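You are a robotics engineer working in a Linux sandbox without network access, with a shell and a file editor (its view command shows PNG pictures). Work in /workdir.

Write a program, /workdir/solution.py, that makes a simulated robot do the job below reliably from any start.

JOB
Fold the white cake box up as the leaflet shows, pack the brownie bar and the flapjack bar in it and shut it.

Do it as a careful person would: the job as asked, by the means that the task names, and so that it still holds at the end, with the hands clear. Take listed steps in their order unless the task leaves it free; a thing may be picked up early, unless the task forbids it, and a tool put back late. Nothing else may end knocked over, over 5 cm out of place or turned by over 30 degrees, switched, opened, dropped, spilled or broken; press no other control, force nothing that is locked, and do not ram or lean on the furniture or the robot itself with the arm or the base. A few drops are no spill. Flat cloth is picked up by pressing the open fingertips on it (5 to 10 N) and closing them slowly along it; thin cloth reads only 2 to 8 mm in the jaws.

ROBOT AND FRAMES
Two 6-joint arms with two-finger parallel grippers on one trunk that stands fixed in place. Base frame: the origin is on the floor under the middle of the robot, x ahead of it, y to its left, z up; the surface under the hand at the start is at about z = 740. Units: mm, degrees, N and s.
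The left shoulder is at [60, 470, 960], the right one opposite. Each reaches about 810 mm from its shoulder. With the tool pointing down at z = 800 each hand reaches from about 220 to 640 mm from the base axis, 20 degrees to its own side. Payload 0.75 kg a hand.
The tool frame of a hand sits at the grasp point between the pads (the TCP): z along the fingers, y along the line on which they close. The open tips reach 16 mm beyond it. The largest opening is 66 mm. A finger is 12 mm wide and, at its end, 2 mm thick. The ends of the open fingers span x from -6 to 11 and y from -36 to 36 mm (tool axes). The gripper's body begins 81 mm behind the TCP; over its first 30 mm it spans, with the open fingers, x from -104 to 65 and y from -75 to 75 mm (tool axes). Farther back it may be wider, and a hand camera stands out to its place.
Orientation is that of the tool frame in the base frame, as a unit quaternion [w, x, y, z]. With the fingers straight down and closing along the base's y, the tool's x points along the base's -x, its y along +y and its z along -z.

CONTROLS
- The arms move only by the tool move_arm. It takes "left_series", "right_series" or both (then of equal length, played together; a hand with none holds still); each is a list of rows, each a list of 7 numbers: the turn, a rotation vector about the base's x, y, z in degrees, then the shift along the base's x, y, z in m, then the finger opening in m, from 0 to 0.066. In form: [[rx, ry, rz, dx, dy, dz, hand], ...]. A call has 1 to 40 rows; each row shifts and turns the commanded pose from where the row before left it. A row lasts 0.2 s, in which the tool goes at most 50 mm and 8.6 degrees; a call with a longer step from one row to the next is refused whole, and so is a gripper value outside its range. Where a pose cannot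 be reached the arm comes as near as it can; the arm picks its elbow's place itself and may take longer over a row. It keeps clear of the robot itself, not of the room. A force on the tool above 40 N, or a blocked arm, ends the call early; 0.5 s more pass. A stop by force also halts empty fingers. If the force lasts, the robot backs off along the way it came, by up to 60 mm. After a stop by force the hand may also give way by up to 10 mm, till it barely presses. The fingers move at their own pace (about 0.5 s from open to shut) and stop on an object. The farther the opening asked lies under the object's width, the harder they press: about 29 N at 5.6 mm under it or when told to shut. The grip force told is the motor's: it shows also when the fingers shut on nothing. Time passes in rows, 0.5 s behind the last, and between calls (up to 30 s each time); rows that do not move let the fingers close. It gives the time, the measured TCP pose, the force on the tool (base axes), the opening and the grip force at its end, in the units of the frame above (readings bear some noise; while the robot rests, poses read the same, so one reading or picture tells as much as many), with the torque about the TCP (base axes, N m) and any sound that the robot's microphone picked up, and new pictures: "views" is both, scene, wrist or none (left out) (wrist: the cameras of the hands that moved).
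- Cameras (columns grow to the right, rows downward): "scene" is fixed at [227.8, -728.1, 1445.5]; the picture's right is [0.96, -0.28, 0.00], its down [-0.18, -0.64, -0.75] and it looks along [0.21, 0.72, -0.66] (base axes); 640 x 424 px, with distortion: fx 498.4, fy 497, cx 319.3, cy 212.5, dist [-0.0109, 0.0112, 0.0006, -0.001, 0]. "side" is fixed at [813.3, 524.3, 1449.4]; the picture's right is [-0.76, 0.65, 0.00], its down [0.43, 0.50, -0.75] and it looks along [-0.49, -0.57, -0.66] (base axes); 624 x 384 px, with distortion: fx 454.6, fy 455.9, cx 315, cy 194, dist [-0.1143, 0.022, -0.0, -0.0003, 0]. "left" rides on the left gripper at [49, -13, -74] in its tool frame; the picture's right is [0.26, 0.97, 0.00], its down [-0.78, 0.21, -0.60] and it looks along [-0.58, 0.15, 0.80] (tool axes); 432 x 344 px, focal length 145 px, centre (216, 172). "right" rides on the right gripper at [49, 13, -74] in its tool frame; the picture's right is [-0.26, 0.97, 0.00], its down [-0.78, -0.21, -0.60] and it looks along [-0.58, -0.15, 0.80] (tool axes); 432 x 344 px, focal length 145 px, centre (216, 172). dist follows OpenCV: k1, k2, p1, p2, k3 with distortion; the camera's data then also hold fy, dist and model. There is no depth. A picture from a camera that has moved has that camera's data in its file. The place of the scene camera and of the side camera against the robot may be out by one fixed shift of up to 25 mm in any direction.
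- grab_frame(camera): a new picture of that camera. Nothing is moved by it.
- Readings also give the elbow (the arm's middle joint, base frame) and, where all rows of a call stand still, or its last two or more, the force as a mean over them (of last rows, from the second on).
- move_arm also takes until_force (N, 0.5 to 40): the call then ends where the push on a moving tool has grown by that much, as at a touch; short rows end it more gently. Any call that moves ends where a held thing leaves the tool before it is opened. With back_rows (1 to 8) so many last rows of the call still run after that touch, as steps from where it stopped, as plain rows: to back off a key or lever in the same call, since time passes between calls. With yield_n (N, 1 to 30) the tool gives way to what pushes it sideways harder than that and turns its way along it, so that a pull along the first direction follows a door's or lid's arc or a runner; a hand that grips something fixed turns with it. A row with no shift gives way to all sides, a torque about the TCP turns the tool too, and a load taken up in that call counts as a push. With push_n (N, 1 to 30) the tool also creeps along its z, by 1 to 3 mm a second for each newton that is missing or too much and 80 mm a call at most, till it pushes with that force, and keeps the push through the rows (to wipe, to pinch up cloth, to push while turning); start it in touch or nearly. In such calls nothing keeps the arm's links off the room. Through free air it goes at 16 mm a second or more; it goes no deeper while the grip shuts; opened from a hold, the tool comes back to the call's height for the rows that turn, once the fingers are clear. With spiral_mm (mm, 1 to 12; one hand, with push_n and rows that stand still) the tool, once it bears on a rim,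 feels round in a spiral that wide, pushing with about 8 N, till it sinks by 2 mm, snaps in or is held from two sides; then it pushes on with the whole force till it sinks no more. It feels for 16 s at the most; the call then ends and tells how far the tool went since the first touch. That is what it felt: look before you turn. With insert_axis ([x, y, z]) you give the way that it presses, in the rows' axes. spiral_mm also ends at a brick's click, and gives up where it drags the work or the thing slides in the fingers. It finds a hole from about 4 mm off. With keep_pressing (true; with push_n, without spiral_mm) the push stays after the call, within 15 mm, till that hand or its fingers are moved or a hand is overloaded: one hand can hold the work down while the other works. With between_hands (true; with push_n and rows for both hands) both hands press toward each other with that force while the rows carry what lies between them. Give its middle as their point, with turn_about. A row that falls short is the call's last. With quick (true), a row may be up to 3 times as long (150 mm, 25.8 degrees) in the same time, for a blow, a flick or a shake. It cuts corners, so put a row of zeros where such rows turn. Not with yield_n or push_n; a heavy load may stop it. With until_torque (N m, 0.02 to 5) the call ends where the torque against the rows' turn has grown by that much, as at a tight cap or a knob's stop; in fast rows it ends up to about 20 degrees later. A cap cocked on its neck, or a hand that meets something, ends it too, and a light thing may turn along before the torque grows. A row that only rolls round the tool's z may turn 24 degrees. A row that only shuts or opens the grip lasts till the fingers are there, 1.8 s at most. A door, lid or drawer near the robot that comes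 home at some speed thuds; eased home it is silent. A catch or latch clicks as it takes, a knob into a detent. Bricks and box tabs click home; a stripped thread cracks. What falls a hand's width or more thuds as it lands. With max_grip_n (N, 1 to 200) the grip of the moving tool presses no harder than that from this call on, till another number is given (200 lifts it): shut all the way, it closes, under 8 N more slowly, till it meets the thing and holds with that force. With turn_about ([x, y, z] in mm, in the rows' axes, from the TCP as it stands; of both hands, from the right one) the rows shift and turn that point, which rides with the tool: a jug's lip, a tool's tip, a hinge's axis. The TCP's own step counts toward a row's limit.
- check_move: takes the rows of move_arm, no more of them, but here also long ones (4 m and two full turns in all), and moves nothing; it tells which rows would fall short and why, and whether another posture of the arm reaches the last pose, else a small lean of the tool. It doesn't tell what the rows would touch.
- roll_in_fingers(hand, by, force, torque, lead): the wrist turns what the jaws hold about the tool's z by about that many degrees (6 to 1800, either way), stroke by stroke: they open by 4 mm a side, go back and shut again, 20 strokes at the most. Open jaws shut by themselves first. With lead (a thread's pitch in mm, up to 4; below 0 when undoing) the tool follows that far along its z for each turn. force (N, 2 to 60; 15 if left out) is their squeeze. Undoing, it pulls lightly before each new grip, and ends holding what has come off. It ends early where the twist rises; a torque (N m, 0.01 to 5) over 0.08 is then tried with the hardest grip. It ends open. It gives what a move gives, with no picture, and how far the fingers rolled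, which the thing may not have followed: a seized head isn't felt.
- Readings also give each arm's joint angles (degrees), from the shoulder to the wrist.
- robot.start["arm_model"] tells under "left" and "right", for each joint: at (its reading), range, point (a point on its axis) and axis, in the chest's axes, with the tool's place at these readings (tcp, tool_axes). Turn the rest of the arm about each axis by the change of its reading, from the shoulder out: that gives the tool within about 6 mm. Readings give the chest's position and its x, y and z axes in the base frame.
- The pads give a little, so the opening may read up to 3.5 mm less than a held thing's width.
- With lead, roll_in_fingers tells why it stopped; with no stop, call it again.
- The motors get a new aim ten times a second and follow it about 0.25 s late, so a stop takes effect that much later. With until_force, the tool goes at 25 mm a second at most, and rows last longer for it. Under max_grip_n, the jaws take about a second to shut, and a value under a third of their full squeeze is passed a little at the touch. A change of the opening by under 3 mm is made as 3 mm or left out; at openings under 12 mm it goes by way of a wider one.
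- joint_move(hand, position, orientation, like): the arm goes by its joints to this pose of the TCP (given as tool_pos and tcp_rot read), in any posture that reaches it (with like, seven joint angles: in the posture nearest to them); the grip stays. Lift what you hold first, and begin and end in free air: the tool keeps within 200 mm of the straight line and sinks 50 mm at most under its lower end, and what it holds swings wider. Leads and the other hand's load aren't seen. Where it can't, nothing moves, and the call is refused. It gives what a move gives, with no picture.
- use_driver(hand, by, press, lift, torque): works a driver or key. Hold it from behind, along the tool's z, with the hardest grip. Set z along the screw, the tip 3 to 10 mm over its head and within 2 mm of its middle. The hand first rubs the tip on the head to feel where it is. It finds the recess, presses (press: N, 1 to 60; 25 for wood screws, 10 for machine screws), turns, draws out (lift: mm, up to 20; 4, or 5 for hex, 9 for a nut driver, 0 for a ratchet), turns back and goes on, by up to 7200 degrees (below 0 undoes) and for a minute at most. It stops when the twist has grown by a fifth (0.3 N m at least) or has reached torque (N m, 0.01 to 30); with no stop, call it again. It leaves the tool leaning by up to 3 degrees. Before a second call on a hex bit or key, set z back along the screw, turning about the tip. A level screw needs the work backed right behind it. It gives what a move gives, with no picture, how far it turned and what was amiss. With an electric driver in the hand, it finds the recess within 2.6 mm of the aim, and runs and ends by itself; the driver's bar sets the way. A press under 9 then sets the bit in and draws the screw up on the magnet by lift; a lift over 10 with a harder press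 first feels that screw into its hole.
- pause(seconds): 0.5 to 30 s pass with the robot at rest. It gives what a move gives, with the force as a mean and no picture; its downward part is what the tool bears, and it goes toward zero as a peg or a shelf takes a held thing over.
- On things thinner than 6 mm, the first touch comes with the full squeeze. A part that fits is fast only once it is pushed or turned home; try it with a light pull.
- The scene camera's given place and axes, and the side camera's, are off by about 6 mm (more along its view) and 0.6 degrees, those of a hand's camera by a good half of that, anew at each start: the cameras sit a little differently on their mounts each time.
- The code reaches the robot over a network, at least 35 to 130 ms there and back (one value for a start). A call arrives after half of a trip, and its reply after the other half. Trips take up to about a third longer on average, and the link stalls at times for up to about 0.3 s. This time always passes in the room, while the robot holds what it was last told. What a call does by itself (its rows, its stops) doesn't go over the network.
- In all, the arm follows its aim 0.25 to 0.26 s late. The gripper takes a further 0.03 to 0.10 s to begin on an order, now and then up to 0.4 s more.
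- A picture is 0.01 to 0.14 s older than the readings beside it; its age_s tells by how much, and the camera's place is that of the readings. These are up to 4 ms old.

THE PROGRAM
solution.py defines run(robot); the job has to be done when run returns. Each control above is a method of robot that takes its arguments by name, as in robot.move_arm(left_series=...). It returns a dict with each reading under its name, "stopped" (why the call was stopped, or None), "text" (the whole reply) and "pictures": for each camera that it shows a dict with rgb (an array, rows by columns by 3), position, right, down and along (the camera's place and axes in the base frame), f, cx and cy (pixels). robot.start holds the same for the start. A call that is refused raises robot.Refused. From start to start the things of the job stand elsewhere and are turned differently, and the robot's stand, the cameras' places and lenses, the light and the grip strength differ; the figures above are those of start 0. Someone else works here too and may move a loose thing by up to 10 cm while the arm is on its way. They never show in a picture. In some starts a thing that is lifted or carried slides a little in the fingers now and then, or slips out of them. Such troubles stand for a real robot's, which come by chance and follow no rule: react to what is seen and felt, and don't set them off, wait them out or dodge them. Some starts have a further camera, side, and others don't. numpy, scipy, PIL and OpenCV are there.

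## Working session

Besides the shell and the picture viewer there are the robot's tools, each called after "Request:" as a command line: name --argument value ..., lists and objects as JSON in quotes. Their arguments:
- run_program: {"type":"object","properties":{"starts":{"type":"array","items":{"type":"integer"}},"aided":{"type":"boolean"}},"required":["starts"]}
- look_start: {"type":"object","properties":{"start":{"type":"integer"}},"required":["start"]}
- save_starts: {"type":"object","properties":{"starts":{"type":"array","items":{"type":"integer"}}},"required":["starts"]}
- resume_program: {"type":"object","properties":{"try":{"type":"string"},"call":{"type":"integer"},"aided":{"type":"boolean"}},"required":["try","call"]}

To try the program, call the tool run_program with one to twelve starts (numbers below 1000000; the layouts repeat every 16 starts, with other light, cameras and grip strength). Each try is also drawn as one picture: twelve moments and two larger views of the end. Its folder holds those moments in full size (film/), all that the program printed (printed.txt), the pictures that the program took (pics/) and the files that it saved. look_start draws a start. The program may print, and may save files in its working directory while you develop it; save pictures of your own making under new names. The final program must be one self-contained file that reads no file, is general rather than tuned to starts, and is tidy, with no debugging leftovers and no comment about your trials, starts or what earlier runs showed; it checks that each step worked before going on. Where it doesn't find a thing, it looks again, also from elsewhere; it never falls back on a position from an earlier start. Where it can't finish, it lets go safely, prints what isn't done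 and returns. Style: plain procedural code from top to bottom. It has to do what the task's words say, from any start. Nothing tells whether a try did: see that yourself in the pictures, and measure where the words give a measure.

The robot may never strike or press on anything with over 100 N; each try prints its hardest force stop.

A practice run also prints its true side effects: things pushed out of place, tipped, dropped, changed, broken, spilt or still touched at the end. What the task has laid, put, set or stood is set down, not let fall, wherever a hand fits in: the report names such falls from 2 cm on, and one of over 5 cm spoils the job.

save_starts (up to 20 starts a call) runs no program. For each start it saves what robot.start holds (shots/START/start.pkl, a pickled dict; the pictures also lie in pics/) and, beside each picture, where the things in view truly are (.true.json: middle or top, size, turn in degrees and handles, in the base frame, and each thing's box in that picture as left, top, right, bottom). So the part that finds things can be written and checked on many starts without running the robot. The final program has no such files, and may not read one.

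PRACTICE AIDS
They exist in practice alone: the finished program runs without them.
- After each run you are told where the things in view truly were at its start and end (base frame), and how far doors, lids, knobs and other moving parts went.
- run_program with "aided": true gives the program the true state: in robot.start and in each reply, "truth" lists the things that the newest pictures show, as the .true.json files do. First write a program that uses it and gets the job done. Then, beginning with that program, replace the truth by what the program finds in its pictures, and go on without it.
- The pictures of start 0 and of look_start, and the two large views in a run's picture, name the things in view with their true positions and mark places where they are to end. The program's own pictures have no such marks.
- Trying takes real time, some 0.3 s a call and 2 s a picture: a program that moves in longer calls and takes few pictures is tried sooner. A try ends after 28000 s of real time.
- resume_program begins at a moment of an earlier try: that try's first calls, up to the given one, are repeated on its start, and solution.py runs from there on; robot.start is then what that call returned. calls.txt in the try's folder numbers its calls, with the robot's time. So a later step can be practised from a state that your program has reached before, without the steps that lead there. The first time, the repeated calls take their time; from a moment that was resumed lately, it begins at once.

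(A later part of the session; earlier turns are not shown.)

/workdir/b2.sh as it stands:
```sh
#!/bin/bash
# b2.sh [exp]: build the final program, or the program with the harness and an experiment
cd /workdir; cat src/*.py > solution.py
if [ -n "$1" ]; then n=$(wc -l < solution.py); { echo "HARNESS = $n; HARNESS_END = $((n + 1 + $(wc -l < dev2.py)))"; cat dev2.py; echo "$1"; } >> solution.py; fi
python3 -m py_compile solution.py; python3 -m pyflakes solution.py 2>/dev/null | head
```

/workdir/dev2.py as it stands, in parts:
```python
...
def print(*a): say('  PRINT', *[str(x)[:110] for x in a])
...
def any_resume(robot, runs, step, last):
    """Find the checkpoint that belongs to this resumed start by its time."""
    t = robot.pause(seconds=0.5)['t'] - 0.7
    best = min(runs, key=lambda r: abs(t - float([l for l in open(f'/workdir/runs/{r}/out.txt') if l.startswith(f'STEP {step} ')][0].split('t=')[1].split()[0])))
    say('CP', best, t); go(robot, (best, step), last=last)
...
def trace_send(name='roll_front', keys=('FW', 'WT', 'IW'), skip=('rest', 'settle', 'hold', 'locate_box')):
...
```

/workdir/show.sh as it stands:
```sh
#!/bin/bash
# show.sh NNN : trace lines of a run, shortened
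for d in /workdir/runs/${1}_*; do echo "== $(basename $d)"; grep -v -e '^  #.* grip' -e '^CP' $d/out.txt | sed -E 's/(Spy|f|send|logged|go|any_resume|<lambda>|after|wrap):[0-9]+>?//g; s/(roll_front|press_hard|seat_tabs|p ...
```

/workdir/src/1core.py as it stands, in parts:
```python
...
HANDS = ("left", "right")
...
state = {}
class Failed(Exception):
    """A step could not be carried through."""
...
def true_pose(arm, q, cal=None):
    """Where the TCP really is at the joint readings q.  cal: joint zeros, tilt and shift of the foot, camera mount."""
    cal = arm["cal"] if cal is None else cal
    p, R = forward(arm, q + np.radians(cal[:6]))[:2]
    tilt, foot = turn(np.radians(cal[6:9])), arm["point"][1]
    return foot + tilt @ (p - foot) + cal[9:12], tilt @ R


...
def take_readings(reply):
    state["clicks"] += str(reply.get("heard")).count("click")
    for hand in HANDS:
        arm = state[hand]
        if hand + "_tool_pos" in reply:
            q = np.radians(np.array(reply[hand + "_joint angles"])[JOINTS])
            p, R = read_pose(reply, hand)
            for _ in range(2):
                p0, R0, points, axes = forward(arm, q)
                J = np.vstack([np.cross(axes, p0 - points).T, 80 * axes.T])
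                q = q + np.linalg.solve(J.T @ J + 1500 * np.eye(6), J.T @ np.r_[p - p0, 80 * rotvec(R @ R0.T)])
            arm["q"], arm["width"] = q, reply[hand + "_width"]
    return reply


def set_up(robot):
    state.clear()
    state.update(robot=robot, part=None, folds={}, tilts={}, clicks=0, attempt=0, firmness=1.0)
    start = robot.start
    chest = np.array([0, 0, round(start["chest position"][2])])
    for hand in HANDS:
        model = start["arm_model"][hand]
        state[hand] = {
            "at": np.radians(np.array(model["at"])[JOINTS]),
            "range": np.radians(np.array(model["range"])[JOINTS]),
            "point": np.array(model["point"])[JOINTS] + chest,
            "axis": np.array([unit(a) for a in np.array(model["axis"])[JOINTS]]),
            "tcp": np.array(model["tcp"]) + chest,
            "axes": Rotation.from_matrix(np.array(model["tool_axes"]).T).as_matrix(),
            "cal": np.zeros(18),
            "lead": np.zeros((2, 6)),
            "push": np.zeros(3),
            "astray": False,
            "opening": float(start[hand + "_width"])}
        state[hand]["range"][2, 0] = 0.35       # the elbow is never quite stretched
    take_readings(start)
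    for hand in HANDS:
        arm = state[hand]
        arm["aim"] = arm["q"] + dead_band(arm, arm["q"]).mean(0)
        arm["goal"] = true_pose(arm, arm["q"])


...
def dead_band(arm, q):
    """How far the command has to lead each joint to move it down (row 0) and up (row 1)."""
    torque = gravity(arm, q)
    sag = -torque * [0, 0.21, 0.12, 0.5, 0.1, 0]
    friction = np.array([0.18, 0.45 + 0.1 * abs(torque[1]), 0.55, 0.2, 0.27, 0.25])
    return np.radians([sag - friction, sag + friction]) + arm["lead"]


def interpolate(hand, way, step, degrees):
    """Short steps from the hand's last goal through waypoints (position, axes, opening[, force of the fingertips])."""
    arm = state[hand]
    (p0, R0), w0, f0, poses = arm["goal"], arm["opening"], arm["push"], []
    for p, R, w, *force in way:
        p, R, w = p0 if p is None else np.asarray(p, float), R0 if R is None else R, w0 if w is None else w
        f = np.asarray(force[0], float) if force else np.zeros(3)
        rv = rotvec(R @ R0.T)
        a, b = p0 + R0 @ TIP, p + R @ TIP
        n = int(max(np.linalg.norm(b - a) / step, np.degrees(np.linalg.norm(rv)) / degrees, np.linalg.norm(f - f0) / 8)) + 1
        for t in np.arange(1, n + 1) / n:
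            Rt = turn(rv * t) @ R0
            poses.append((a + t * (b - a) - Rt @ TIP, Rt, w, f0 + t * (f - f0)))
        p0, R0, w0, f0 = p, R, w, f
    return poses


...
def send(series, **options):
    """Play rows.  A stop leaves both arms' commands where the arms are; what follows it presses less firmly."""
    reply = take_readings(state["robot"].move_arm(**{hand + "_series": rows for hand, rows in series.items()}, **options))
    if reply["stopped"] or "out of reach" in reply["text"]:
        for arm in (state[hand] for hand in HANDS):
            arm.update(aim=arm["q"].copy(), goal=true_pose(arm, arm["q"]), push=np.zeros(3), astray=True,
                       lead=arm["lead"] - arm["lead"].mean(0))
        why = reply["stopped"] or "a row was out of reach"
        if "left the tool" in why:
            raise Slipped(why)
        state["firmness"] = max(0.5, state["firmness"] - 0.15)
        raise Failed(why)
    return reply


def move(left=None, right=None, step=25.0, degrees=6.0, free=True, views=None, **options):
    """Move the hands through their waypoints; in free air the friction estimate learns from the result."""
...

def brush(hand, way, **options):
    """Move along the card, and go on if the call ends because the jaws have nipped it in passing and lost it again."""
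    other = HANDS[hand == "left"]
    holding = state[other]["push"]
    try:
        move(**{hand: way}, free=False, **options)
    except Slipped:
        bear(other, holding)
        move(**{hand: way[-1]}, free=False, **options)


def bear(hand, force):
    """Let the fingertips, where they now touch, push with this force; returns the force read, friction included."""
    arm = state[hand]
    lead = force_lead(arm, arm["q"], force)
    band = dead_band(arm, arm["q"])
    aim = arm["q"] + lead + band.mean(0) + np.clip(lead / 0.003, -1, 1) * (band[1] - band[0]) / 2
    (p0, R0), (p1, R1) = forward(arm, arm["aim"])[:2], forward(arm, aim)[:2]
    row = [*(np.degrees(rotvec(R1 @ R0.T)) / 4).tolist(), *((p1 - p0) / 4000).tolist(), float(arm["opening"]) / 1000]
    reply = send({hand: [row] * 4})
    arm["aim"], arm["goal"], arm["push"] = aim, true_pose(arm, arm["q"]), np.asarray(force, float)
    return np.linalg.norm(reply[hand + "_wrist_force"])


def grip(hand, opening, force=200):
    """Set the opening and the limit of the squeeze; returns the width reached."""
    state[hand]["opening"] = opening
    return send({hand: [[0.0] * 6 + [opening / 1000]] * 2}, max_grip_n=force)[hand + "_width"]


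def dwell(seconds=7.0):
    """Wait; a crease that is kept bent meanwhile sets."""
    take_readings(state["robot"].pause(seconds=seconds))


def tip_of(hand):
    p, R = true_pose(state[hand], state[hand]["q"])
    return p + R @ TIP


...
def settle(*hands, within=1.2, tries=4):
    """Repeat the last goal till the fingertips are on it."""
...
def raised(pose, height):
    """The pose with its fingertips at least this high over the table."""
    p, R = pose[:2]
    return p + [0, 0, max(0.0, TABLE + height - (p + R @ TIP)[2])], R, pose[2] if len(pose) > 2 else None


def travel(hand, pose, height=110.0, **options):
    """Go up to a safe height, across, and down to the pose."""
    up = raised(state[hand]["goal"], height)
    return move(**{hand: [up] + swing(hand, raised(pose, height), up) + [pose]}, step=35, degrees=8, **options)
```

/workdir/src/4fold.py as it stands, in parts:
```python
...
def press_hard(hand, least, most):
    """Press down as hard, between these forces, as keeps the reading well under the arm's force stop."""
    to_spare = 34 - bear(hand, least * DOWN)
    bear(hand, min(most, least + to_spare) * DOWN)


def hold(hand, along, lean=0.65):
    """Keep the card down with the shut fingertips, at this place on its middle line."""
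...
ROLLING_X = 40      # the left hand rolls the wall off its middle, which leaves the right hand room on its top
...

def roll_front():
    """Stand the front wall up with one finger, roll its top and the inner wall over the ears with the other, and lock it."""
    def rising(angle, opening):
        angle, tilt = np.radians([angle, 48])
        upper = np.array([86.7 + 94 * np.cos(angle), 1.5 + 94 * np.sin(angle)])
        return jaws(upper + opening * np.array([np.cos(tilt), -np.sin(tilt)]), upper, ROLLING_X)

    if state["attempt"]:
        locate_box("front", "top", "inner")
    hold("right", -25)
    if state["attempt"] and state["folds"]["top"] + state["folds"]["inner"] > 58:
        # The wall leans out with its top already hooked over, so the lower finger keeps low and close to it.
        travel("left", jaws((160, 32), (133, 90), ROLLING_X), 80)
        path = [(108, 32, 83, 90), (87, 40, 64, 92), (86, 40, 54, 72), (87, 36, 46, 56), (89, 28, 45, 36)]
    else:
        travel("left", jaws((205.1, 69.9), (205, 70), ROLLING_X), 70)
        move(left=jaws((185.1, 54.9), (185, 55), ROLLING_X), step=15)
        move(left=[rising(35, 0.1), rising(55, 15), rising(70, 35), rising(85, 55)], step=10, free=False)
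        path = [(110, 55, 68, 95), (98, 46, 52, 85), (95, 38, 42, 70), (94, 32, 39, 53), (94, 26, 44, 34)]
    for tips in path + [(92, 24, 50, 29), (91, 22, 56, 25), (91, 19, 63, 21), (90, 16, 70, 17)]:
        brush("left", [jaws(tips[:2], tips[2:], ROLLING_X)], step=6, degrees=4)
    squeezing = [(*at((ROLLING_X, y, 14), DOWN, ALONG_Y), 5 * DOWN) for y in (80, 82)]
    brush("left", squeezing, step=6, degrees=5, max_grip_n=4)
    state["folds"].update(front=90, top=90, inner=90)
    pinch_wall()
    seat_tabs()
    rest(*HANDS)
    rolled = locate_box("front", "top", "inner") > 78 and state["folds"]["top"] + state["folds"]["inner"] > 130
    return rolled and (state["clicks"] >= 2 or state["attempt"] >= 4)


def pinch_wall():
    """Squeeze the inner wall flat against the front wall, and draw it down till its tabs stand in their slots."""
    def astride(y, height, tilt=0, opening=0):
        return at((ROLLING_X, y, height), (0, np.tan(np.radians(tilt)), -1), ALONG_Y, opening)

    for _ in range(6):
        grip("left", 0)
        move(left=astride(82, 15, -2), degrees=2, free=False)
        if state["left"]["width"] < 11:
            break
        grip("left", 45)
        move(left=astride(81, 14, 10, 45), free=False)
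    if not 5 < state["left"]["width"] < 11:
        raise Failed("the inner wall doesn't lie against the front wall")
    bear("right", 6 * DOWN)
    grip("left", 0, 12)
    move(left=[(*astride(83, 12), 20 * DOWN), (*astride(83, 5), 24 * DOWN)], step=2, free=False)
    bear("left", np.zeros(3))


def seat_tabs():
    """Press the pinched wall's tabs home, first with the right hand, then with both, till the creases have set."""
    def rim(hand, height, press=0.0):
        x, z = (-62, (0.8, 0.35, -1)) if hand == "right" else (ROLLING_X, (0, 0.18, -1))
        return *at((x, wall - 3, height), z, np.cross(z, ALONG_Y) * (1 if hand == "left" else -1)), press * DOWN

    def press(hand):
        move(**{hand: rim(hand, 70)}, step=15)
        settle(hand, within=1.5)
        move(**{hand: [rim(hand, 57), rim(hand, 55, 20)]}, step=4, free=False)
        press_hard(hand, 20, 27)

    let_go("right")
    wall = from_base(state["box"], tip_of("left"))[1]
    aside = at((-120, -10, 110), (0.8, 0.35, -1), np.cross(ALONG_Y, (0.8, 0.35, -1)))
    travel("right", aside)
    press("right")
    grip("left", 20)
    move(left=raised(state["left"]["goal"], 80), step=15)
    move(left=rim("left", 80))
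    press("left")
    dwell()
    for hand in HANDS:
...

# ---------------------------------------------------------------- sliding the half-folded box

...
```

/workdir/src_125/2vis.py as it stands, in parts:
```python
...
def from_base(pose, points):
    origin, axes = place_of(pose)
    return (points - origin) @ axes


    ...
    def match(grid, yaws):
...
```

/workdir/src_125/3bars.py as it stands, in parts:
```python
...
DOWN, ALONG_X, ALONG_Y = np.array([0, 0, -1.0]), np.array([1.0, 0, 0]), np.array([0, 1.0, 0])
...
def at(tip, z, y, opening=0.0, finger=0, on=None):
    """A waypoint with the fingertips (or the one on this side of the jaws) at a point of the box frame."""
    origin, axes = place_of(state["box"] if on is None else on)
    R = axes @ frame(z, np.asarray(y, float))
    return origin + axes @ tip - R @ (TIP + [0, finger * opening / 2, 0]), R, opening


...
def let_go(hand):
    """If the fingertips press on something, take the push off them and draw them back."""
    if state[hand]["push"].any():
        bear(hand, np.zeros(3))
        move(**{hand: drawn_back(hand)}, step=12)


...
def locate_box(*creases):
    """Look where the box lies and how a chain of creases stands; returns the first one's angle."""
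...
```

Request:
resume_program --try "127_start155" --call 326 --aided true

```text
start 155: the program ran to its end; ended at 766 s after 48 calls; force stops 0; side effects: none; picture: runs/137_start155/film.png
truly, at the start (base frame, mm): white cake box middle [358.0, -59.0, 741.0], turned 158.0 degrees; brownie bar middle [312.0, 265.0, 749.0], turned 131.0 degrees; white cake box inside top [358.0, -61.0, 743.0], turned 158.0 degrees; flapjack bar middle [596.0, 224.0, 749.0], turned 161.0 degrees; white cake box right side middle [258.0, -18.0, 741.0], turned to -0.0 degrees (shut 90.0, open 0.0); white cake box right back ear middle [216.0, -122.0, 741.0], turned to 0.0 degrees (shut 90.0, open 0.0); white cake box right front ear middle [301.0, 86.0, 741.0], turned to -0.0 degrees (shut 90.0, open 0.0); white cake box back wall middle [315.0, -164.0, 741.0], turned to -0.0 degrees (shut 90.0, open 0.0); white cake box front wall middle [402.0, 45.0, 741.0], turned to -0.0 degrees (shut 90.0, open 0.0); white cake box wall top middle [413.0, 73.0, 741.0], turned to -0.0 degrees (shut 90.0, open 0.0); white cake box left side middle [459.0, -101.0, 741.0], turned to -0.0 degrees (shut 90.0, open 0.0); white cake box inner wall middle [424.0, 100.0, 741.0], turned to -0.0 degrees (shut 90.0, open 0.0); white cake box left back ear middle [416.0, -205.0, 741.0], turned to 0.0 degrees (shut 90.0, open 0.0); white cake box left front ear middle [501.0, 3.0, 741.0], turned to -0.0 degrees (shut 90.0, open 0.0); white cake box right lid wing middle [183.0, -230.0, 741.0], turned to 0.0 degrees (shut 90.0, open 0.0); white cake box lid middle [274.0, -264.0, 741.0], turned to -0.0 degrees (shut 90.0, open 0.0)
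truly, at the end (base frame, mm): white cake box middle [387.0, -24.0, 742.0], turned 178.0 degrees; brownie bar middle [451.0, 316.0, 749.0], turned 90.0 degrees; white cake box inside top [387.0, -25.0, 743.0], turned 178.0 degrees; flapjack bar middle [565.0, 317.0, 749.0], turned 90.0 degrees; white cake box lid flap middle [378.0, -348.0, 742.0], turned to 0.1 degrees (shut 90.0, open 0.0); white cake box lid middle [381.0, -245.0, 741.0], turned to 0.0 degrees (shut 90.0, open 0.0); white cake box right lid wing middle [283.0, -245.0, 742.0], turned to 0.1 degrees (shut 90.0, open 0.0); white cake box left lid wing middle [478.0, -251.0, 742.0], turned to 0.1 degrees (shut 90.0, open 0.0); white cake box back wall middle [384.0, -137.0, 742.0], turned to -0.0 degrees (shut 90.0, open 0.0); white cake box right back ear middle [333.0, -106.0, 768.0], turned to 88.5 degrees (shut 90.0, open 0.0); white cake box left back ear middle [437.0, -107.0, 768.0], turned to 93.4 degrees (shut 90.0, open 0.0); white cake box wall top middle [389.0, 60.0, 794.0], turned to 92.7 degrees (shut 90.0, open 0.0); white cake box right front ear middle [338.0, 61.0, 768.0], turned to 89.6 degrees (shut 90.0, open 0.0); white cake box front wall middle [390.0, 63.0, 768.0], turned to 89.5 degrees (shut 90.0, open 0.0); white cake box inner wall middle [389.0, 56.0, 768.0], turned to 86.5 degrees (shut 90.0, open 0.0); white cake box left front ear middle [442.0, 58.0, 768.0], turned to 89.6 degrees (shut 90.0, open 0.0)
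truly, parts that move: white cake box right side turns from 90 (shut) to 0 (open) degrees: -0 at the start, -0 to 91 on the way, 90.9 at the end; white cake box right back ear turns from 90 (shut) to 0 (open) degrees: 0 at the start, 0 to 88.5 on the way, 88.5 at the end; white cake box right front ear turns from 90 (shut) to 0 (open) degrees: -0 at the start, -0 to 91.2 on the way, 89.6 at the end; white cake box back wall turns from 90 (shut) to 0 (open) degrees: -0 at the start, -0.5 to -0 on the way, -0 at the end; white cake box front wall turns from 90 (shut) to 0 (open) degrees: -0 at the start, -0 to 90.6 on the way, 89.5 at the end; white cake box wall top turns from 90 (shut) to 0 (open) degrees: -0 at the start, -0 to 93.9 on the way, 92.7 at the end; white cake box left side turns from 90 (shut) to 0 (open) degrees: -0 at the start, -0 to 89.7 on the way, 89.7 at the end; white cake box inner wall turns from 90 (shut) to 0 (open) degrees: -0 at the start, -0 to 119.3 on the way, 86.5 at the end
```

```bash
cd /workdir; ./show.sh 137 170; ls runs/137_start155/pics | tail -40 | tr '\n' ' '
```

```text
== 137_start155
#328 roll_front:1217 L x40 [187 53][187 53] w0.0 g18.8 F[-11  7  6] R[-2 -22  5] F[3 1 26] 44.5/1.4/20.6/91.0/85.6/92.4 d 1 1 1 
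#329 roll_front:1218 L x39 [131 55][95 95] w54.8 g0.0 F[-12 10  5] R[-2 -22  5] F[3 0 26] 76.9/3.0/23.1/91.0/85.6/92.4 d 1 1 1 
#330 brush:260 L x41 [109 56][68 97] w57.6 g0.1 F[-13 10  3] R[-2 -22  5] F[2 -1 26] 90.5/4.3/25.3/91.0/85.6/92.4 d 1 1 1 
#331 brush:260 L x41 [99 48][54 88] w60.2 g0.0 F[-14 13  6] R[-2 -22  5] F[2 0 28] 90.5/12.2/38.8/91.0/85.6/92.4 d 1 1 1 
#332 brush:260 L x42 [93 42][42 74] w60.4 g0.2 F[-14 14  4] R[-2 -22  5] F[3 0 26] 90.6/24.6/48.3/91.0/85.6/92.4 d 1 1 1 
#333 brush:260 L x42 [93 36][36 59] w60.6 g0.0 F[-14 16  5] R[-2 -22  5] F[3 0 26] 90.6/38.1/53.9/91.0/85.6/92.4 d 1 1 1 
#334 brush:260 L x40 [90 30][40 40] w50.8 g0.2 F[-14 16  6] R[-2 -22  5] F[2 0 26] 90.5/56.3/59.0/91.0/85.9/93.4 d 1 1 1 
  STOP 335 brush:260 stopped in row 2 (left hand): the held thing left the tool; the commanded pose is now the measu [-4.  4.  0.] [-1. -0.  2.]
#335 brush:260 L x40 [88 29][47 35] w42.0 g2.1 F[-4 4 0] R[-2 -22  6] F[-1 0 2] 90.5/58.9/65.6/91.0/86.0/93.6 d 1 1 1 
#336 bear L x40 [87 30][46 36] w41.2 g0.3 F[-4 2 1] R[-4 -24  5] F[11 12 9] 89.5/60.1/65.5/91.0/86.0/92.5 d 0 0 1 
#337 brush:263 L x42 [87 34][46 40] w41.6 g1.4 F[-10  9  0] R[-4 -25  5] F[8 11 12] 88.4/57.6/63.6/91.0/86.0/92.4 d 0 -1 1 
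#338 brush:260 L x44 [85 37][50 41] w35.8 g0.3 F[-6 7 4] R[-4 -25  5] F[8 8 13] 90.4/58.5/65.4/90.9/86.1/93.3 d 0 -2 0 
#339 brush:260 L x45 [85 36][56 39] w28.8 g1.7 F[7 -8 7] R[-4 -25  5] F[8 9 13] 89.8/60.0/74.3/90.9/86.2/92.3 d 0 -2 0 
  STOP 340 brush:260 stopped in row 2 (left hand): the held thing left the tool; the commanded pose is now the measu [-5.  6.  1.] [1. 0. 1.]
#340 brush:260 L x45 [85 36][65 37] w20.0 g3.3 F[-5 6 1] R[-4 -26  6] F[1 0 1] 88.4/59.2/92.2/90.9/86.6/89.5 d 0 -2 0 
#341 bear L x44 [83 36][64 37] w19.6 g1.8 F[-5 4 1] R[-7 -29  5] F[10 12 12] 88.4/59.3/93.8/90.9/86.9/89.4 d -2 -4 0 
#342 brush:263 L x44 [83 36][64 37] w19.2 g1.1 F[-14 15  6] R[-7 -29  5] F[11 11 12] 88.4/59.2/94.1/90.9/86.9/89.4 d -2 -4 0 
#343 brush:260 L x43 [83 34][66 35] w17.2 g2.5 F[9 -14 -1] R[-8 -29  5] F[8 8 14] 88.8/59.0/100.7/90.9/87.0/89.5 d -2 -5 0 
#344 pw:1238>grip L x43 [81 34][72 34] w8.4 g11.4 F[0 -3 -2] R[-7 -30  5] F[7 8 15] 90.5/60.4/119.1/90.9/87.9/90.0 d -2 -5 0 
#345 pw:1239 L x44 [80 34][72 34] w8.6 g12.4 F[14 -18  0] R[-7 -30  5] F[7 6 15] 90.5/60.1/119.0/90.9/87.9/90.0 d -2 -5 0 
#346 pw:1246>bear L x44 [79 34][70 34] w8.8 g12.3 F[10 -15 -5] R[-8 -32  5] F[7 7 4] 90.5/59.9/119.2/90.9/87.9/90.0 d -2 -7 0 
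#347 pw:1247>grip L x44 [79 34][70 34] w8.8 g12.0 F[10 -13 -5] R[-8 -32  5] F[6 8 3] 90.5/59.8/119.3/90.9/87.9/90.0 d -2 -7 0 
#348 pw:1248 L x41 [80 20][71 20] w9.0 g13.1 F[5 -7 20] R[-8 -32  5] F[6 6 3] 90.4/61.0/118.5/90.9/88.0/90.0 d -2 -7 0 
#349 pw:1249>bear L x40 [79 18][70 18] w8.6 g12.0 F[12 -13 -9] R[-8 -32  5] F[5 6 4] 90.4/61.2/118.4/90.9/88.0/90.0 d -2 -7 0 
#350 st:1690>bear L x40 [79 18][70 18] w8.6 g11.4 F[11 -12  2] R[-8 -32  5] F[5 5 4] 90.4/61.1/118.5/90.9/88.0/90.0 d -2 -7 0 
#351 st:1691>let_bear L x40 [79 18][70 18] w8.6 g11.7 F[8 -10  2] R[-8 -33  6] F[-1 -1 -7] 90.4/61.1/118.5/90.9/88.0/90.0 d -2 -7 0 
#352 st:1691>let_ L x40 [79 18][71 18] w8.6 g11.8 F[7 -8 1] R[-5 -61 97] F[10 10 -7] 90.4/61.1/118.5/90.9/88.0/90.0 d -2 -7 0 
#354 st:1695>press:1685 L x39 [80 18][72 18] w8.6 g11.8 F[4 -4 3] R[-61 75 70] F[-4 -14  3] 90.4/61.1/118.4/90.9/88.0/90.0 d -3 -6 0 
#358 st:1695>press:1687 L x39 [81 18][72 18] w8.6 g11.9 F[3 -3 1] R[-64 73 58] F[2 8 24] 90.3/64.4/115.4/90.9/88.1/89.8 d -3 -6 0 
#359 st:1695>press:1689>bear L x39 [81 17][72 18] w8.8 g12.1 F[3 -2 1] R[-64 72 57] F[4 13 22] 90.4/69.7/110.3/90.9/88.3/89.9 d -3 -5 0 
#360 st:1695>press:1689>bear L x39 [81 17][72 17] w9.0 g12.7 F[2 -2 1] R[-64 71 56] F[5 15 23] 90.4/76.2/104.1/90.9/88.7/90.0 d -2 -5 0 
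  HEARD 361 click, click press:1689>bear
#361 st:1695>press:1689>bear L x39 [81 17][72 17] w8.8 g12.4 F[2 -1 1] R[-64 72 56] F[6 17 28] 90.4/79.7/100.7/90.9/88.8/90.0 d -2 -5 0 
#362 st:1703>grip L x38 [83 16][70 17] w12.8 g0.1 F[8 -9 1] R[-64 71 55] F[6 9 25] 90.6/88.6/91.7/90.9/89.1/90.1 d -2 -5 0 
#363 st:1704>grip L x38 [88 16][68 16] w19.8 g0.1 F[-2 4 0] R[-64 71 55] F[6 8 24] 90.6/90.6/89.7/90.9/89.3/90.1 d -2 -5 0 
#365 st:1706 L x46 [79 97][59 98] w19.8 g0.1 F[-2 2 -8] R[-64 70 54] F[3 4 26] 90.5/93.9/86.5/90.9/89.7/90.1 d -3 -6 0 
#366 st:1707>let_bear L x46 [79 98][59 99] w19.8 g0.0 F[-2 1 -8] R[-65 71 55] F[0 -6 -1] 89.5/92.7/86.5/90.9/89.7/89.6 d -3 -6 0 
#367 st:1707>let_ L x46 [78 99][58 100] w19.8 g0.1 F[1 -1 -8] R[-102  53 129] F[3 15 -6] 89.5/92.7/86.5/90.9/89.7/89.6 d -3 -6 0 
#368 st:1708 L x47 [78 100][58 102] w19.8 g0.1 F[2 -3 -7] R[-120  -7 110] F[2 14 -5] 89.5/92.7/86.5/90.9/89.7/89.6 d -3 -6 0 
  #372 located [382.7 -24.9  -1.6] dbox [ 4.3  0.9 -0.4] bare 0.002 FW 86/90 WT 84/93 IW 89/86 | RS=91 LS=90 RFE=90 LFE=90 RBE=88 LBE=93 FW=90 WT=93 IW=86
STEP 17 roll_front ok call 373 t=765 cpu=2 peak 34 r press:1689>bear | 
END RS=91 LS=90 RFE=90 LFE=90 RBE=88 LBE=93 FW=90 WT=93 IW=86 BW=-0 LID=0 RW=0 LW=0 LF=0 [ 52. 342.   9.] [166. 347.   9.]
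410_right.json 410_right.png 410_scene.json 410_scene.png 411_right.json 411_right.png 411_scene.json 411_scene.png 412_left.json 412_left.png 412_scene.json 412_scene.png 413_left.json 413_left.png 413_scene.json 413_scene.png 415_left.json 415_left.png 415_scene.json 415_scene.png 416_right.json 416_right.png 416_scene.json 416_scene.png 417_right.json 417_right.png 417_scene.json 417_scene.png 418_right.json 418_right.png 418_scene.json 418_scene.png 420_scene.json 420_scene.png 421_left.json 421_left.png 422_right.json 422_right.png 423_scene.json 423_scene.png 
```

```bash
cd /workdir; for d in runs/127_* runs/120_*; do python3 - $d <<'E'
import sys,re
d=sys.argv[1]; A={}; out=[]; est={}
for l in open(d+'/out.txt'):
    for k,v in re.findall(r'\b([A-Z]{2,3})=(-?\d+)',l): A[k]=int(v)
    for k,e,t in re.findall(r'\b(RS|LS) (-?\d+)/(-?\d+)',l): est[k]=e
    m=re.match(r'STEP (\d+)',l)
    if m and int(m[1]) in (8,10,13,16): out.append('%s/%s'%(A.get('RS'),A.get('LS')))
    if m and int(m[1])==8: out.append('(est %s/%s)'%(est.get('RS'),est.get('LS')))
    if m and int(m[1])==16: out.append('ears %s/%s'%(A.get('RFE'),A.get('LFE')))
t=open(d+'/out.txt').read()
print(d[5:],*out,'retries',t.count('RETRY roll_front'),'slips',len(re.findall(r'STOP.*roll_front.*left the tool',t)))
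E
done
```

```text
127_start151 93/92 (est 89/92) 89/88 89/90 87/90 ears 88/88 retries 0 slips 0
127_start152 92/92 (est 89/92) 91/89 91/91 91/91 ears 88/88 retries 4 slips 2
127_start153 93/91 (est 93/91) 89/87 89/90 86/90 ears 85/88 retries 0 slips 0
127_start154 92/90 (est 94/90) 90/87 90/87 90/89 ears 90/88 retries 0 slips 0
127_start155 92/91 (est 93/102) 89/87 91/87 91/87 ears 88/92 retries 6 slips 4
127_start156 91/91 (est 96/92) 88/87 90/87 90/87 ears 90/89 retries 1 slips 1
127_start157 94/92 (est 91/92) 89/88 90/88 90/88 ears 90/87 retries 0 slips 1
127_start158 92/90 (est 92/90) 88/86 88/86 88/86 ears 89/87 retries 0 slips 0
127_start159 94/93 (est 93/93) 90/90 90/90 90/90 ears 88/89 retries 6 slips 1
127_start160 88/88 (est 90/88) 88/86 88/84 88/84 ears 88/90 retries 2 slips 0
127_start161 94/92 (est 92/92) 89/88 91/88 91/88 ears 87/89 retries 0 slips 1
127_start162 93/91 (est 89/92) 90/88 90/90 90/90 ears 88/87 retries 0 slips 0
120_start135 94/94 (est 92/94) 89/90 89/90 90/91 ears 87/89 retries 0 slips 0
120_start136 93/93 (est 91/92) 90/90 90/92 90/92 ears 90/86 retries 1 slips 0
120_start137 91/91 (est 93/90) 87/87 91/87 91/87 ears 89/90 retries 0 slips 0
120_start138 94/94 (est 96/94) 89/90 89/90 75/92 ears 72/89 retries 2 slips 2
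120_start139 93/94 (est 93/91) 89/89 89/92 89/92 ears 88/88 retries 6 slips 0
120_start140 93/93 (est 88/92) 88/89 88/91 88/91 ears 88/89 retries 0 slips 0
120_start143 92/88 (est 93/102) 88/86 90/86 90/86 ears 89/89 retries 0 slips 0
120_start150 92/93 (est 92/88) 90/89 90/92 90/92 ears 90/86 retries 0 slips 0
```

```bash
cd /workdir; python3 - <<'E'
p='src/1core.py'; s=open(p).read()
old=s[s.index('def brush('):s.index('def bear(')]
s=s.replace(old,'''def brush(hand, way, **options):
    """Move along the card, and go on whenever the call ends because the jaws have nipped it in passing and lost it."""
    other = HANDS[hand == "left"]
    holding = state[other]["push"]
    for rest_of_way in (way, way[-1], way[-1], way[-1]):
        with contextlib.suppress(Slipped):
            return move(**{hand: rest_of_way}, free=False, **options)
        bear(other, holding)
    raise Failed("the card keeps catching in the jaws")


''')
s=s.replace('''            "lead": np.zeros((2, 6)),
            "push": np.zeros(3),
            "astray": False,
''','''            "lead": np.zeros((2, 6)),
            "astray": False,
''')
s=s.replace('''    for hand in HANDS:
        arm = state[hand]
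        arm["aim"] = arm["q"] + dead_band(arm, arm["q"]).mean(0)
        arm["goal"] = true_pose(arm, arm["q"])
''','''    for hand in HANDS:
        take_as_idle(state[hand])
''')
s=s.replace('''def interpolate(''','''def take_as_idle(arm):
    """Take the arm's command to be the one that just holds it where it is."""
    arm["lead"] -= arm["lead"].mean(0)
    arm.update(aim=arm["q"] + dead_band(arm, arm["q"]).mean(0), goal=true_pose(arm, arm["q"]), push=np.zeros(3))


def interpolate(''')
s=s.replace('''        for arm in (state[hand] for hand in HANDS):
            arm.update(aim=arm["q"].copy(), goal=true_pose(arm, arm["q"]), push=np.zeros(3), astray=True,
                       lead=arm["lead"] - arm["lead"].mean(0))
''','''        for hand in HANDS:
            take_as_idle(state[hand])
            state[hand]["astray"] = True
''')
s=s.replace('''"""Play rows.  A stop leaves both arms' commands where the arms are; what follows it presses less firmly."""''','''"""Play rows.  A stop leaves both arms idle where they are; what follows it presses less firmly."""''')
open(p,'w').write(s)
p='src/4fold.py'; s=open(p).read()
old=s[s.index('def pinch_wall('):s.index('# ---------------------------------------------------------------- sliding the half-folded box')]
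s=s.replace(old,'''def astride(y, height, tilt=0, opening=0):
    """Waypoint of the left fingers on both sides of the rolled wall."""
    return at((ROLLING_X, y, height), (0, np.tan(np.radians(tilt)), -1), ALONG_Y, opening)


def pinch_wall():
    """Squeeze the inner wall flat against the front wall."""
    for _ in range(6):
        grip("left", 0)
        move(left=astride(82, 15, -2), degrees=2, free=False)
        if state["left"]["width"] < 11:
            break
        grip("left", 45)
        move(left=astride(81, 14, 10, 45), free=False)
    if not 5 < state["left"]["width"] < 11:
        raise Failed("the inner wall doesn't lie against the front wall")


def stroke_down(y):
    """Let the pads slide down the pinched wall, which drags its tabs into their slots."""
    grip("left", 0, 12)
    move(left=[(*astride(y, 12), 20 * DOWN), (*astride(y, 5), 24 * DOWN)], step=2, free=False)
    bear("left", 6 * DOWN)


def seat_tabs():
    """Draw the inner wall down, with the right hand pressing on its top, till the tabs click; let the creases set so."""
    def rim(x, y, height, press=0.0):
        z = (0.8, 0.35, -1)
        return *at((x, y, height), z, np.cross(ALONG_Y, z)), press * DOWN

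    bear("right", 6 * DOWN)
    stroke_down(83)
    let_go("right")
    wall, aside = from_base(state["box"], tip_of("left"))[1], rim(-120, -10, 110)
    travel("right", aside)
    move(right=rim(-62, wall - 3, 70), step=15)
    settle("right", within=1.5)
    move(right=[rim(-62, wall - 3, 57), rim(-62, wall - 3, 55, 20)], step=4, free=False)
    press_hard("right", 20, 27)
    grip("left", 16)
    for _ in range(3):
        if state["clicks"] >= 2:
            break
        move(left=astride(wall, 28, 0, 16), step=8, free=False)
        grip("left", 0)
        stroke_down(wall)
        grip("left", 16)
    grip("left", 25)
    move(left=raised(state["left"]["goal"], 80), step=15)
    dwell()
    let_go("right")
    move(right=aside, step=15)


''')
s=s.replace('''    if state["attempt"]:
        locate_box("front", "top", "inner")
    hold("right", -25)
''','''    if state["attempt"] and locate_box("front", "top", "inner") < 70:
        state["clicks"] = 0
    hold("right", -25)
''')
s=s.replace('''    squeezing = [(*at((ROLLING_X, y, 14), DOWN, ALONG_Y), 5 * DOWN) for y in (80, 82)]
    brush("left", squeezing, step=6, degrees=5, max_grip_n=4)
''','''    brush("left", [(*astride(y, 14), 5 * DOWN) for y in (80, 82)], step=6, degrees=5, max_grip_n=4)
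''')
# helpers before their use
a=s.index('def roll_front('); b=s.index('def astride('); c=s.index('# ---------------------------------------------------------------- sliding the half-folded box')
s=s[:a]+s[b:c]+s[a:b]+s[c:]
open(p,'w').write(s)
E
cat > exp/seatB.py <<'E'
def run(robot):
    G["ATTEMPTS"] = 3; trace_send('roll_front', keys=('FW', 'WT', 'IW'), skip=('rest', 'settle', 'hold', 'locate_box', 'travel')); any_resume(robot, ["127_start%d" % s for s in (152,155,156,159,160)] + ["120_start139"], 16, 17)
E
./b2.sh "$(cat exp/seatB.py)"; awk 'length>125{print FILENAME":"FNR}' src/*.py
```

```text
(no output)
```

Request:
resume_program --try "127_start155" --call 326 --aided true

```text
start 155: the program ran to its end; ended at 838 s after 103 calls; force stops 1, the hardest at 40 N; side effects: none; picture: runs/138_start155/film.png
truly, at the start (base frame, mm): white cake box middle [358.0, -59.0, 741.0], turned 158.0 degrees; brownie bar middle [312.0, 265.0, 749.0], turned 131.0 degrees; white cake box inside top [358.0, -61.0, 743.0], turned 158.0 degrees; flapjack bar middle [596.0, 224.0, 749.0], turned 161.0 degrees; white cake box right side middle [258.0, -18.0, 741.0], turned to -0.0 degrees (shut 90.0, open 0.0); white cake box right back ear middle [216.0, -122.0, 741.0], turned to 0.0 degrees (shut 90.0, open 0.0); white cake box right front ear middle [301.0, 86.0, 741.0], turned to -0.0 degrees (shut 90.0, open 0.0); white cake box back wall middle [315.0, -164.0, 741.0], turned to -0.0 degrees (shut 90.0, open 0.0); white cake box front wall middle [402.0, 45.0, 741.0], turned to -0.0 degrees (shut 90.0, open 0.0); white cake box wall top middle [413.0, 73.0, 741.0], turned to -0.0 degrees (shut 90.0, open 0.0); white cake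 box left side middle [459.0, -101.0, 741.0], turned to -0.0 degrees (shut 90.0, open 0.0); white cake box inner wall middle [424.0, 100.0, 741.0], turned to -0.0 degrees (shut 90.0, open 0.0); white cake box left back ear middle [416.0, -205.0, 741.0], turned to 0.0 degrees (shut 90.0, open 0.0); white cake box left front ear middle [501.0, 3.0, 741.0], turned to -0.0 degrees (shut 90.0, open 0.0); white cake box right lid wing middle [183.0, -230.0, 741.0], turned to 0.0 degrees (shut 90.0, open 0.0); white cake box lid middle [274.0, -264.0, 741.0], turned to -0.0 degrees (shut 90.0, open 0.0)
truly, at the end (base frame, mm): white cake box middle [395.0, 2.0, 742.0], turned -176.0 degrees; brownie bar middle [451.0, 316.0, 749.0], turned 90.0 degrees; white cake box inside top [396.0, 1.0, 743.0], turned -176.0 degrees; flapjack bar middle [565.0, 317.0, 749.0], turned 90.0 degrees; white cake box lid flap middle [419.0, -321.0, 742.0], turned to 0.4 degrees (shut 90.0, open 0.0); white cake box right lid wing middle [315.0, -229.0, 742.0], turned to 0.2 degrees (shut 90.0, open 0.0); white cake box lid middle [412.0, -218.0, 741.0], turned to 0.0 degrees (shut 90.0, open 0.0); white cake box wall top middle [387.0, 121.0, 787.0], turned to 39.4 degrees (shut 90.0, open 0.0); white cake box left lid wing middle [509.0, -214.0, 742.0], turned to 0.3 degrees (shut 90.0, open 0.0); white cake box inner wall middle [389.0, 96.0, 797.0], turned to 73.5 degrees (shut 90.0, open 0.0); white cake box front wall middle [388.0, 105.0, 763.0], turned to 52.2 degrees (shut 90.0, open 0.0); white cake box right front ear middle [337.0, 83.0, 768.0], turned to 87.7 degrees (shut 90.0, open 0.0); white cake box back wall middle [404.0, -110.0, 742.0], turned to -0.0 degrees (shut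 90.0, open 0.0); white cake box right back ear middle [349.0, -85.0, 768.0], turned to 88.5 degrees (shut 90.0, open 0.0); white cake box left front ear middle [441.0, 90.0, 768.0], turned to 89.1 degrees (shut 90.0, open 0.0); white cake box left back ear middle [454.0, -75.0, 768.0], turned to 93.0 degrees (shut 90.0, open 0.0)
truly, parts that move: white cake box right side turns from 90 (shut) to 0 (open) degrees: -0 at the start, -0 to 91.1 on the way, 89.3 at the end; white cake box right back ear turns from 90 (shut) to 0 (open) degrees: 0 at the start, 0 to 88.5 on the way, 88.5 at the end; white cake box right front ear turns from 90 (shut) to 0 (open) degrees: -0 at the start, -0 to 111.5 on the way, 87.7 at the end; white cake box back wall turns from 90 (shut) to 0 (open) degrees: -0 at the start, -0.1 to 1.8 on the way, -0 at the end; white cake box front wall turns from 90 (shut) to 0 (open) degrees: -0 at the start, -0 to 91.2 on the way, 52.2 at the end; white cake box wall top turns from 90 (shut) to 0 (open) degrees: -0 at the start, -0 to 68.8 on the way, 39.4 at the end; white cake box left side turns from 90 (shut) to 0 (open) degrees: -0 at the start, -0 to 89.7 on the way, 89.7 at the end; white cake box inner wall turns from 90 (shut) to 0 (open) degrees: -0 at the start, -0 to 130.7 on the way, 73.5 at the end
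```

Request:
resume_program --try "127_start152" --call 287 --aided true

```text
start 152: the program ran to its end; ended at 920 s after 182 calls; force stops 0; side effects: none; picture: runs/139_start152/film.png
truly, at the start (base frame, mm): white cake box middle [388.0, -192.0, 741.0], turned -165.0 degrees; brownie bar middle [341.0, 130.0, 749.0], turned 17.0 degrees; white cake box inside top [388.0, -194.0, 743.0], turned -165.0 degrees; flapjack bar middle [462.0, 174.0, 749.0], turned 159.0 degrees; white cake box left side middle [493.0, -165.0, 741.0], turned to -0.0 degrees (shut 90.0, open 0.0); white cake box back wall middle [416.0, -302.0, 741.0], turned to -0.0 degrees (shut 90.0, open 0.0); white cake box front wall middle [359.0, -82.0, 741.0], turned to -0.0 degrees (shut 90.0, open 0.0); white cake box right side middle [283.0, -219.0, 741.0], turned to -0.0 degrees (shut 90.0, open 0.0); white cake box left back ear middle [521.0, -274.0, 741.0], turned to 0.0 degrees (shut 90.0, open 0.0); white cake box left front ear middle [464.0, -56.0, 741.0], turned to -0.0 degrees (shut 90.0, open 0.0); white cake box wall top middle [352.0, -53.0, 741.0], turned to -0.0 degrees (shut 90.0, open 0.0); white cake box right back ear middle [312.0, -328.0, 741.0], turned to 0.0 degrees (shut 90.0, open 0.0); white cake box inner wall middle [344.0, -25.0, 741.0], turned to -0.0 degrees (shut 90.0, open 0.0); white cake box right front ear middle [255.0, -110.0, 741.0], turned to -0.0 degrees (shut 90.0, open 0.0); white cake box lid middle [444.0, -406.0, 741.0], turned to 0.0 degrees (shut 90.0, open 0.0); white cake box left lid wing middle [539.0, -385.0, 741.0], turned to 0.0 degrees (shut 90.0, open 0.0)
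truly, at the end (base frame, mm): white cake box middle [385.0, -21.0, 742.0], turned -180.0 degrees; brownie bar middle [438.0, 358.0, 749.0], turned 141.0 degrees; white cake box inside top [385.0, -23.0, 743.0], turned -180.0 degrees; flapjack bar middle [541.0, 385.0, 749.0], turned 121.0 degrees; white cake box lid flap middle [388.0, -346.0, 742.0], turned to 0.0 degrees (shut 90.0, open 0.0); white cake box right lid wing middle [289.0, -247.0, 742.0], turned to 0.1 degrees (shut 90.0, open 0.0); white cake box lid middle [387.0, -243.0, 741.0], turned to -0.0 degrees (shut 90.0, open 0.0); white cake box left lid wing middle [485.0, -245.0, 742.0], turned to 0.0 degrees (shut 90.0, open 0.0); white cake box back wall middle [386.0, -135.0, 741.0], turned to -0.0 degrees (shut 90.0, open 0.0); white cake box right back ear middle [334.0, -107.0, 767.0], turned to 86.6 degrees (shut 90.0, open 0.0); white cake box left back ear middle [438.0, -106.0, 767.0], turned to 86.6 degrees (shut 90.0, open 0.0); white cake box wall top middle [385.0, 62.0, 794.0], turned to 92.6 degrees (shut 90.0, open 0.0); white cake box front wall middle [385.0, 65.0, 768.0], turned to 89.5 degrees (shut 90.0, open 0.0); white cake box inner wall middle [385.0, 58.0, 768.0], turned to 86.6 degrees (shut 90.0, open 0.0); white cake box left front ear middle [436.0, 62.0, 767.0], turned to 89.6 degrees (shut 90.0, open 0.0); white cake box right side middle [305.0, -22.0, 768.0], turned to 91.4 degrees (shut 90.0, open 0.0)
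truly, parts that move: white cake box left side turns from 90 (shut) to 0 (open) degrees: -0 at the start, -0 to 158 on the way, 91.4 at the end; white cake box back wall turns from 90 (shut) to 0 (open) degrees: -0 at the start, -0.2 to -0 on the way, -0 at the end; white cake box front wall turns from 90 (shut) to 0 (open) degrees: -0 at the start, -0.1 to 90.6 on the way, 89.5 at the end; white cake box right side turns from 90 (shut) to 0 (open) degrees: -0 at the start, -0 to 156.1 on the way, 91.4 at the end; white cake box left back ear turns from 90 (shut) to 0 (open) degrees: 0 at the start, -68.3 to 159.2 on the way, 86.6 at the end; white cake box left front ear turns from 90 (shut) to 0 (open) degrees: -0 at the start, -68.3 to 149.5 on the way, 89.6 at the end; white cake box wall top turns from 90 (shut) to 0 (open) degrees: -0 at the start, -0 to 94 on the way, 92.6 at the end; white cake box right back ear turns from 90 (shut) to 0 (open) degrees: 0 at the start, -63 to 158.4 on the way, 86.6 at the end
```

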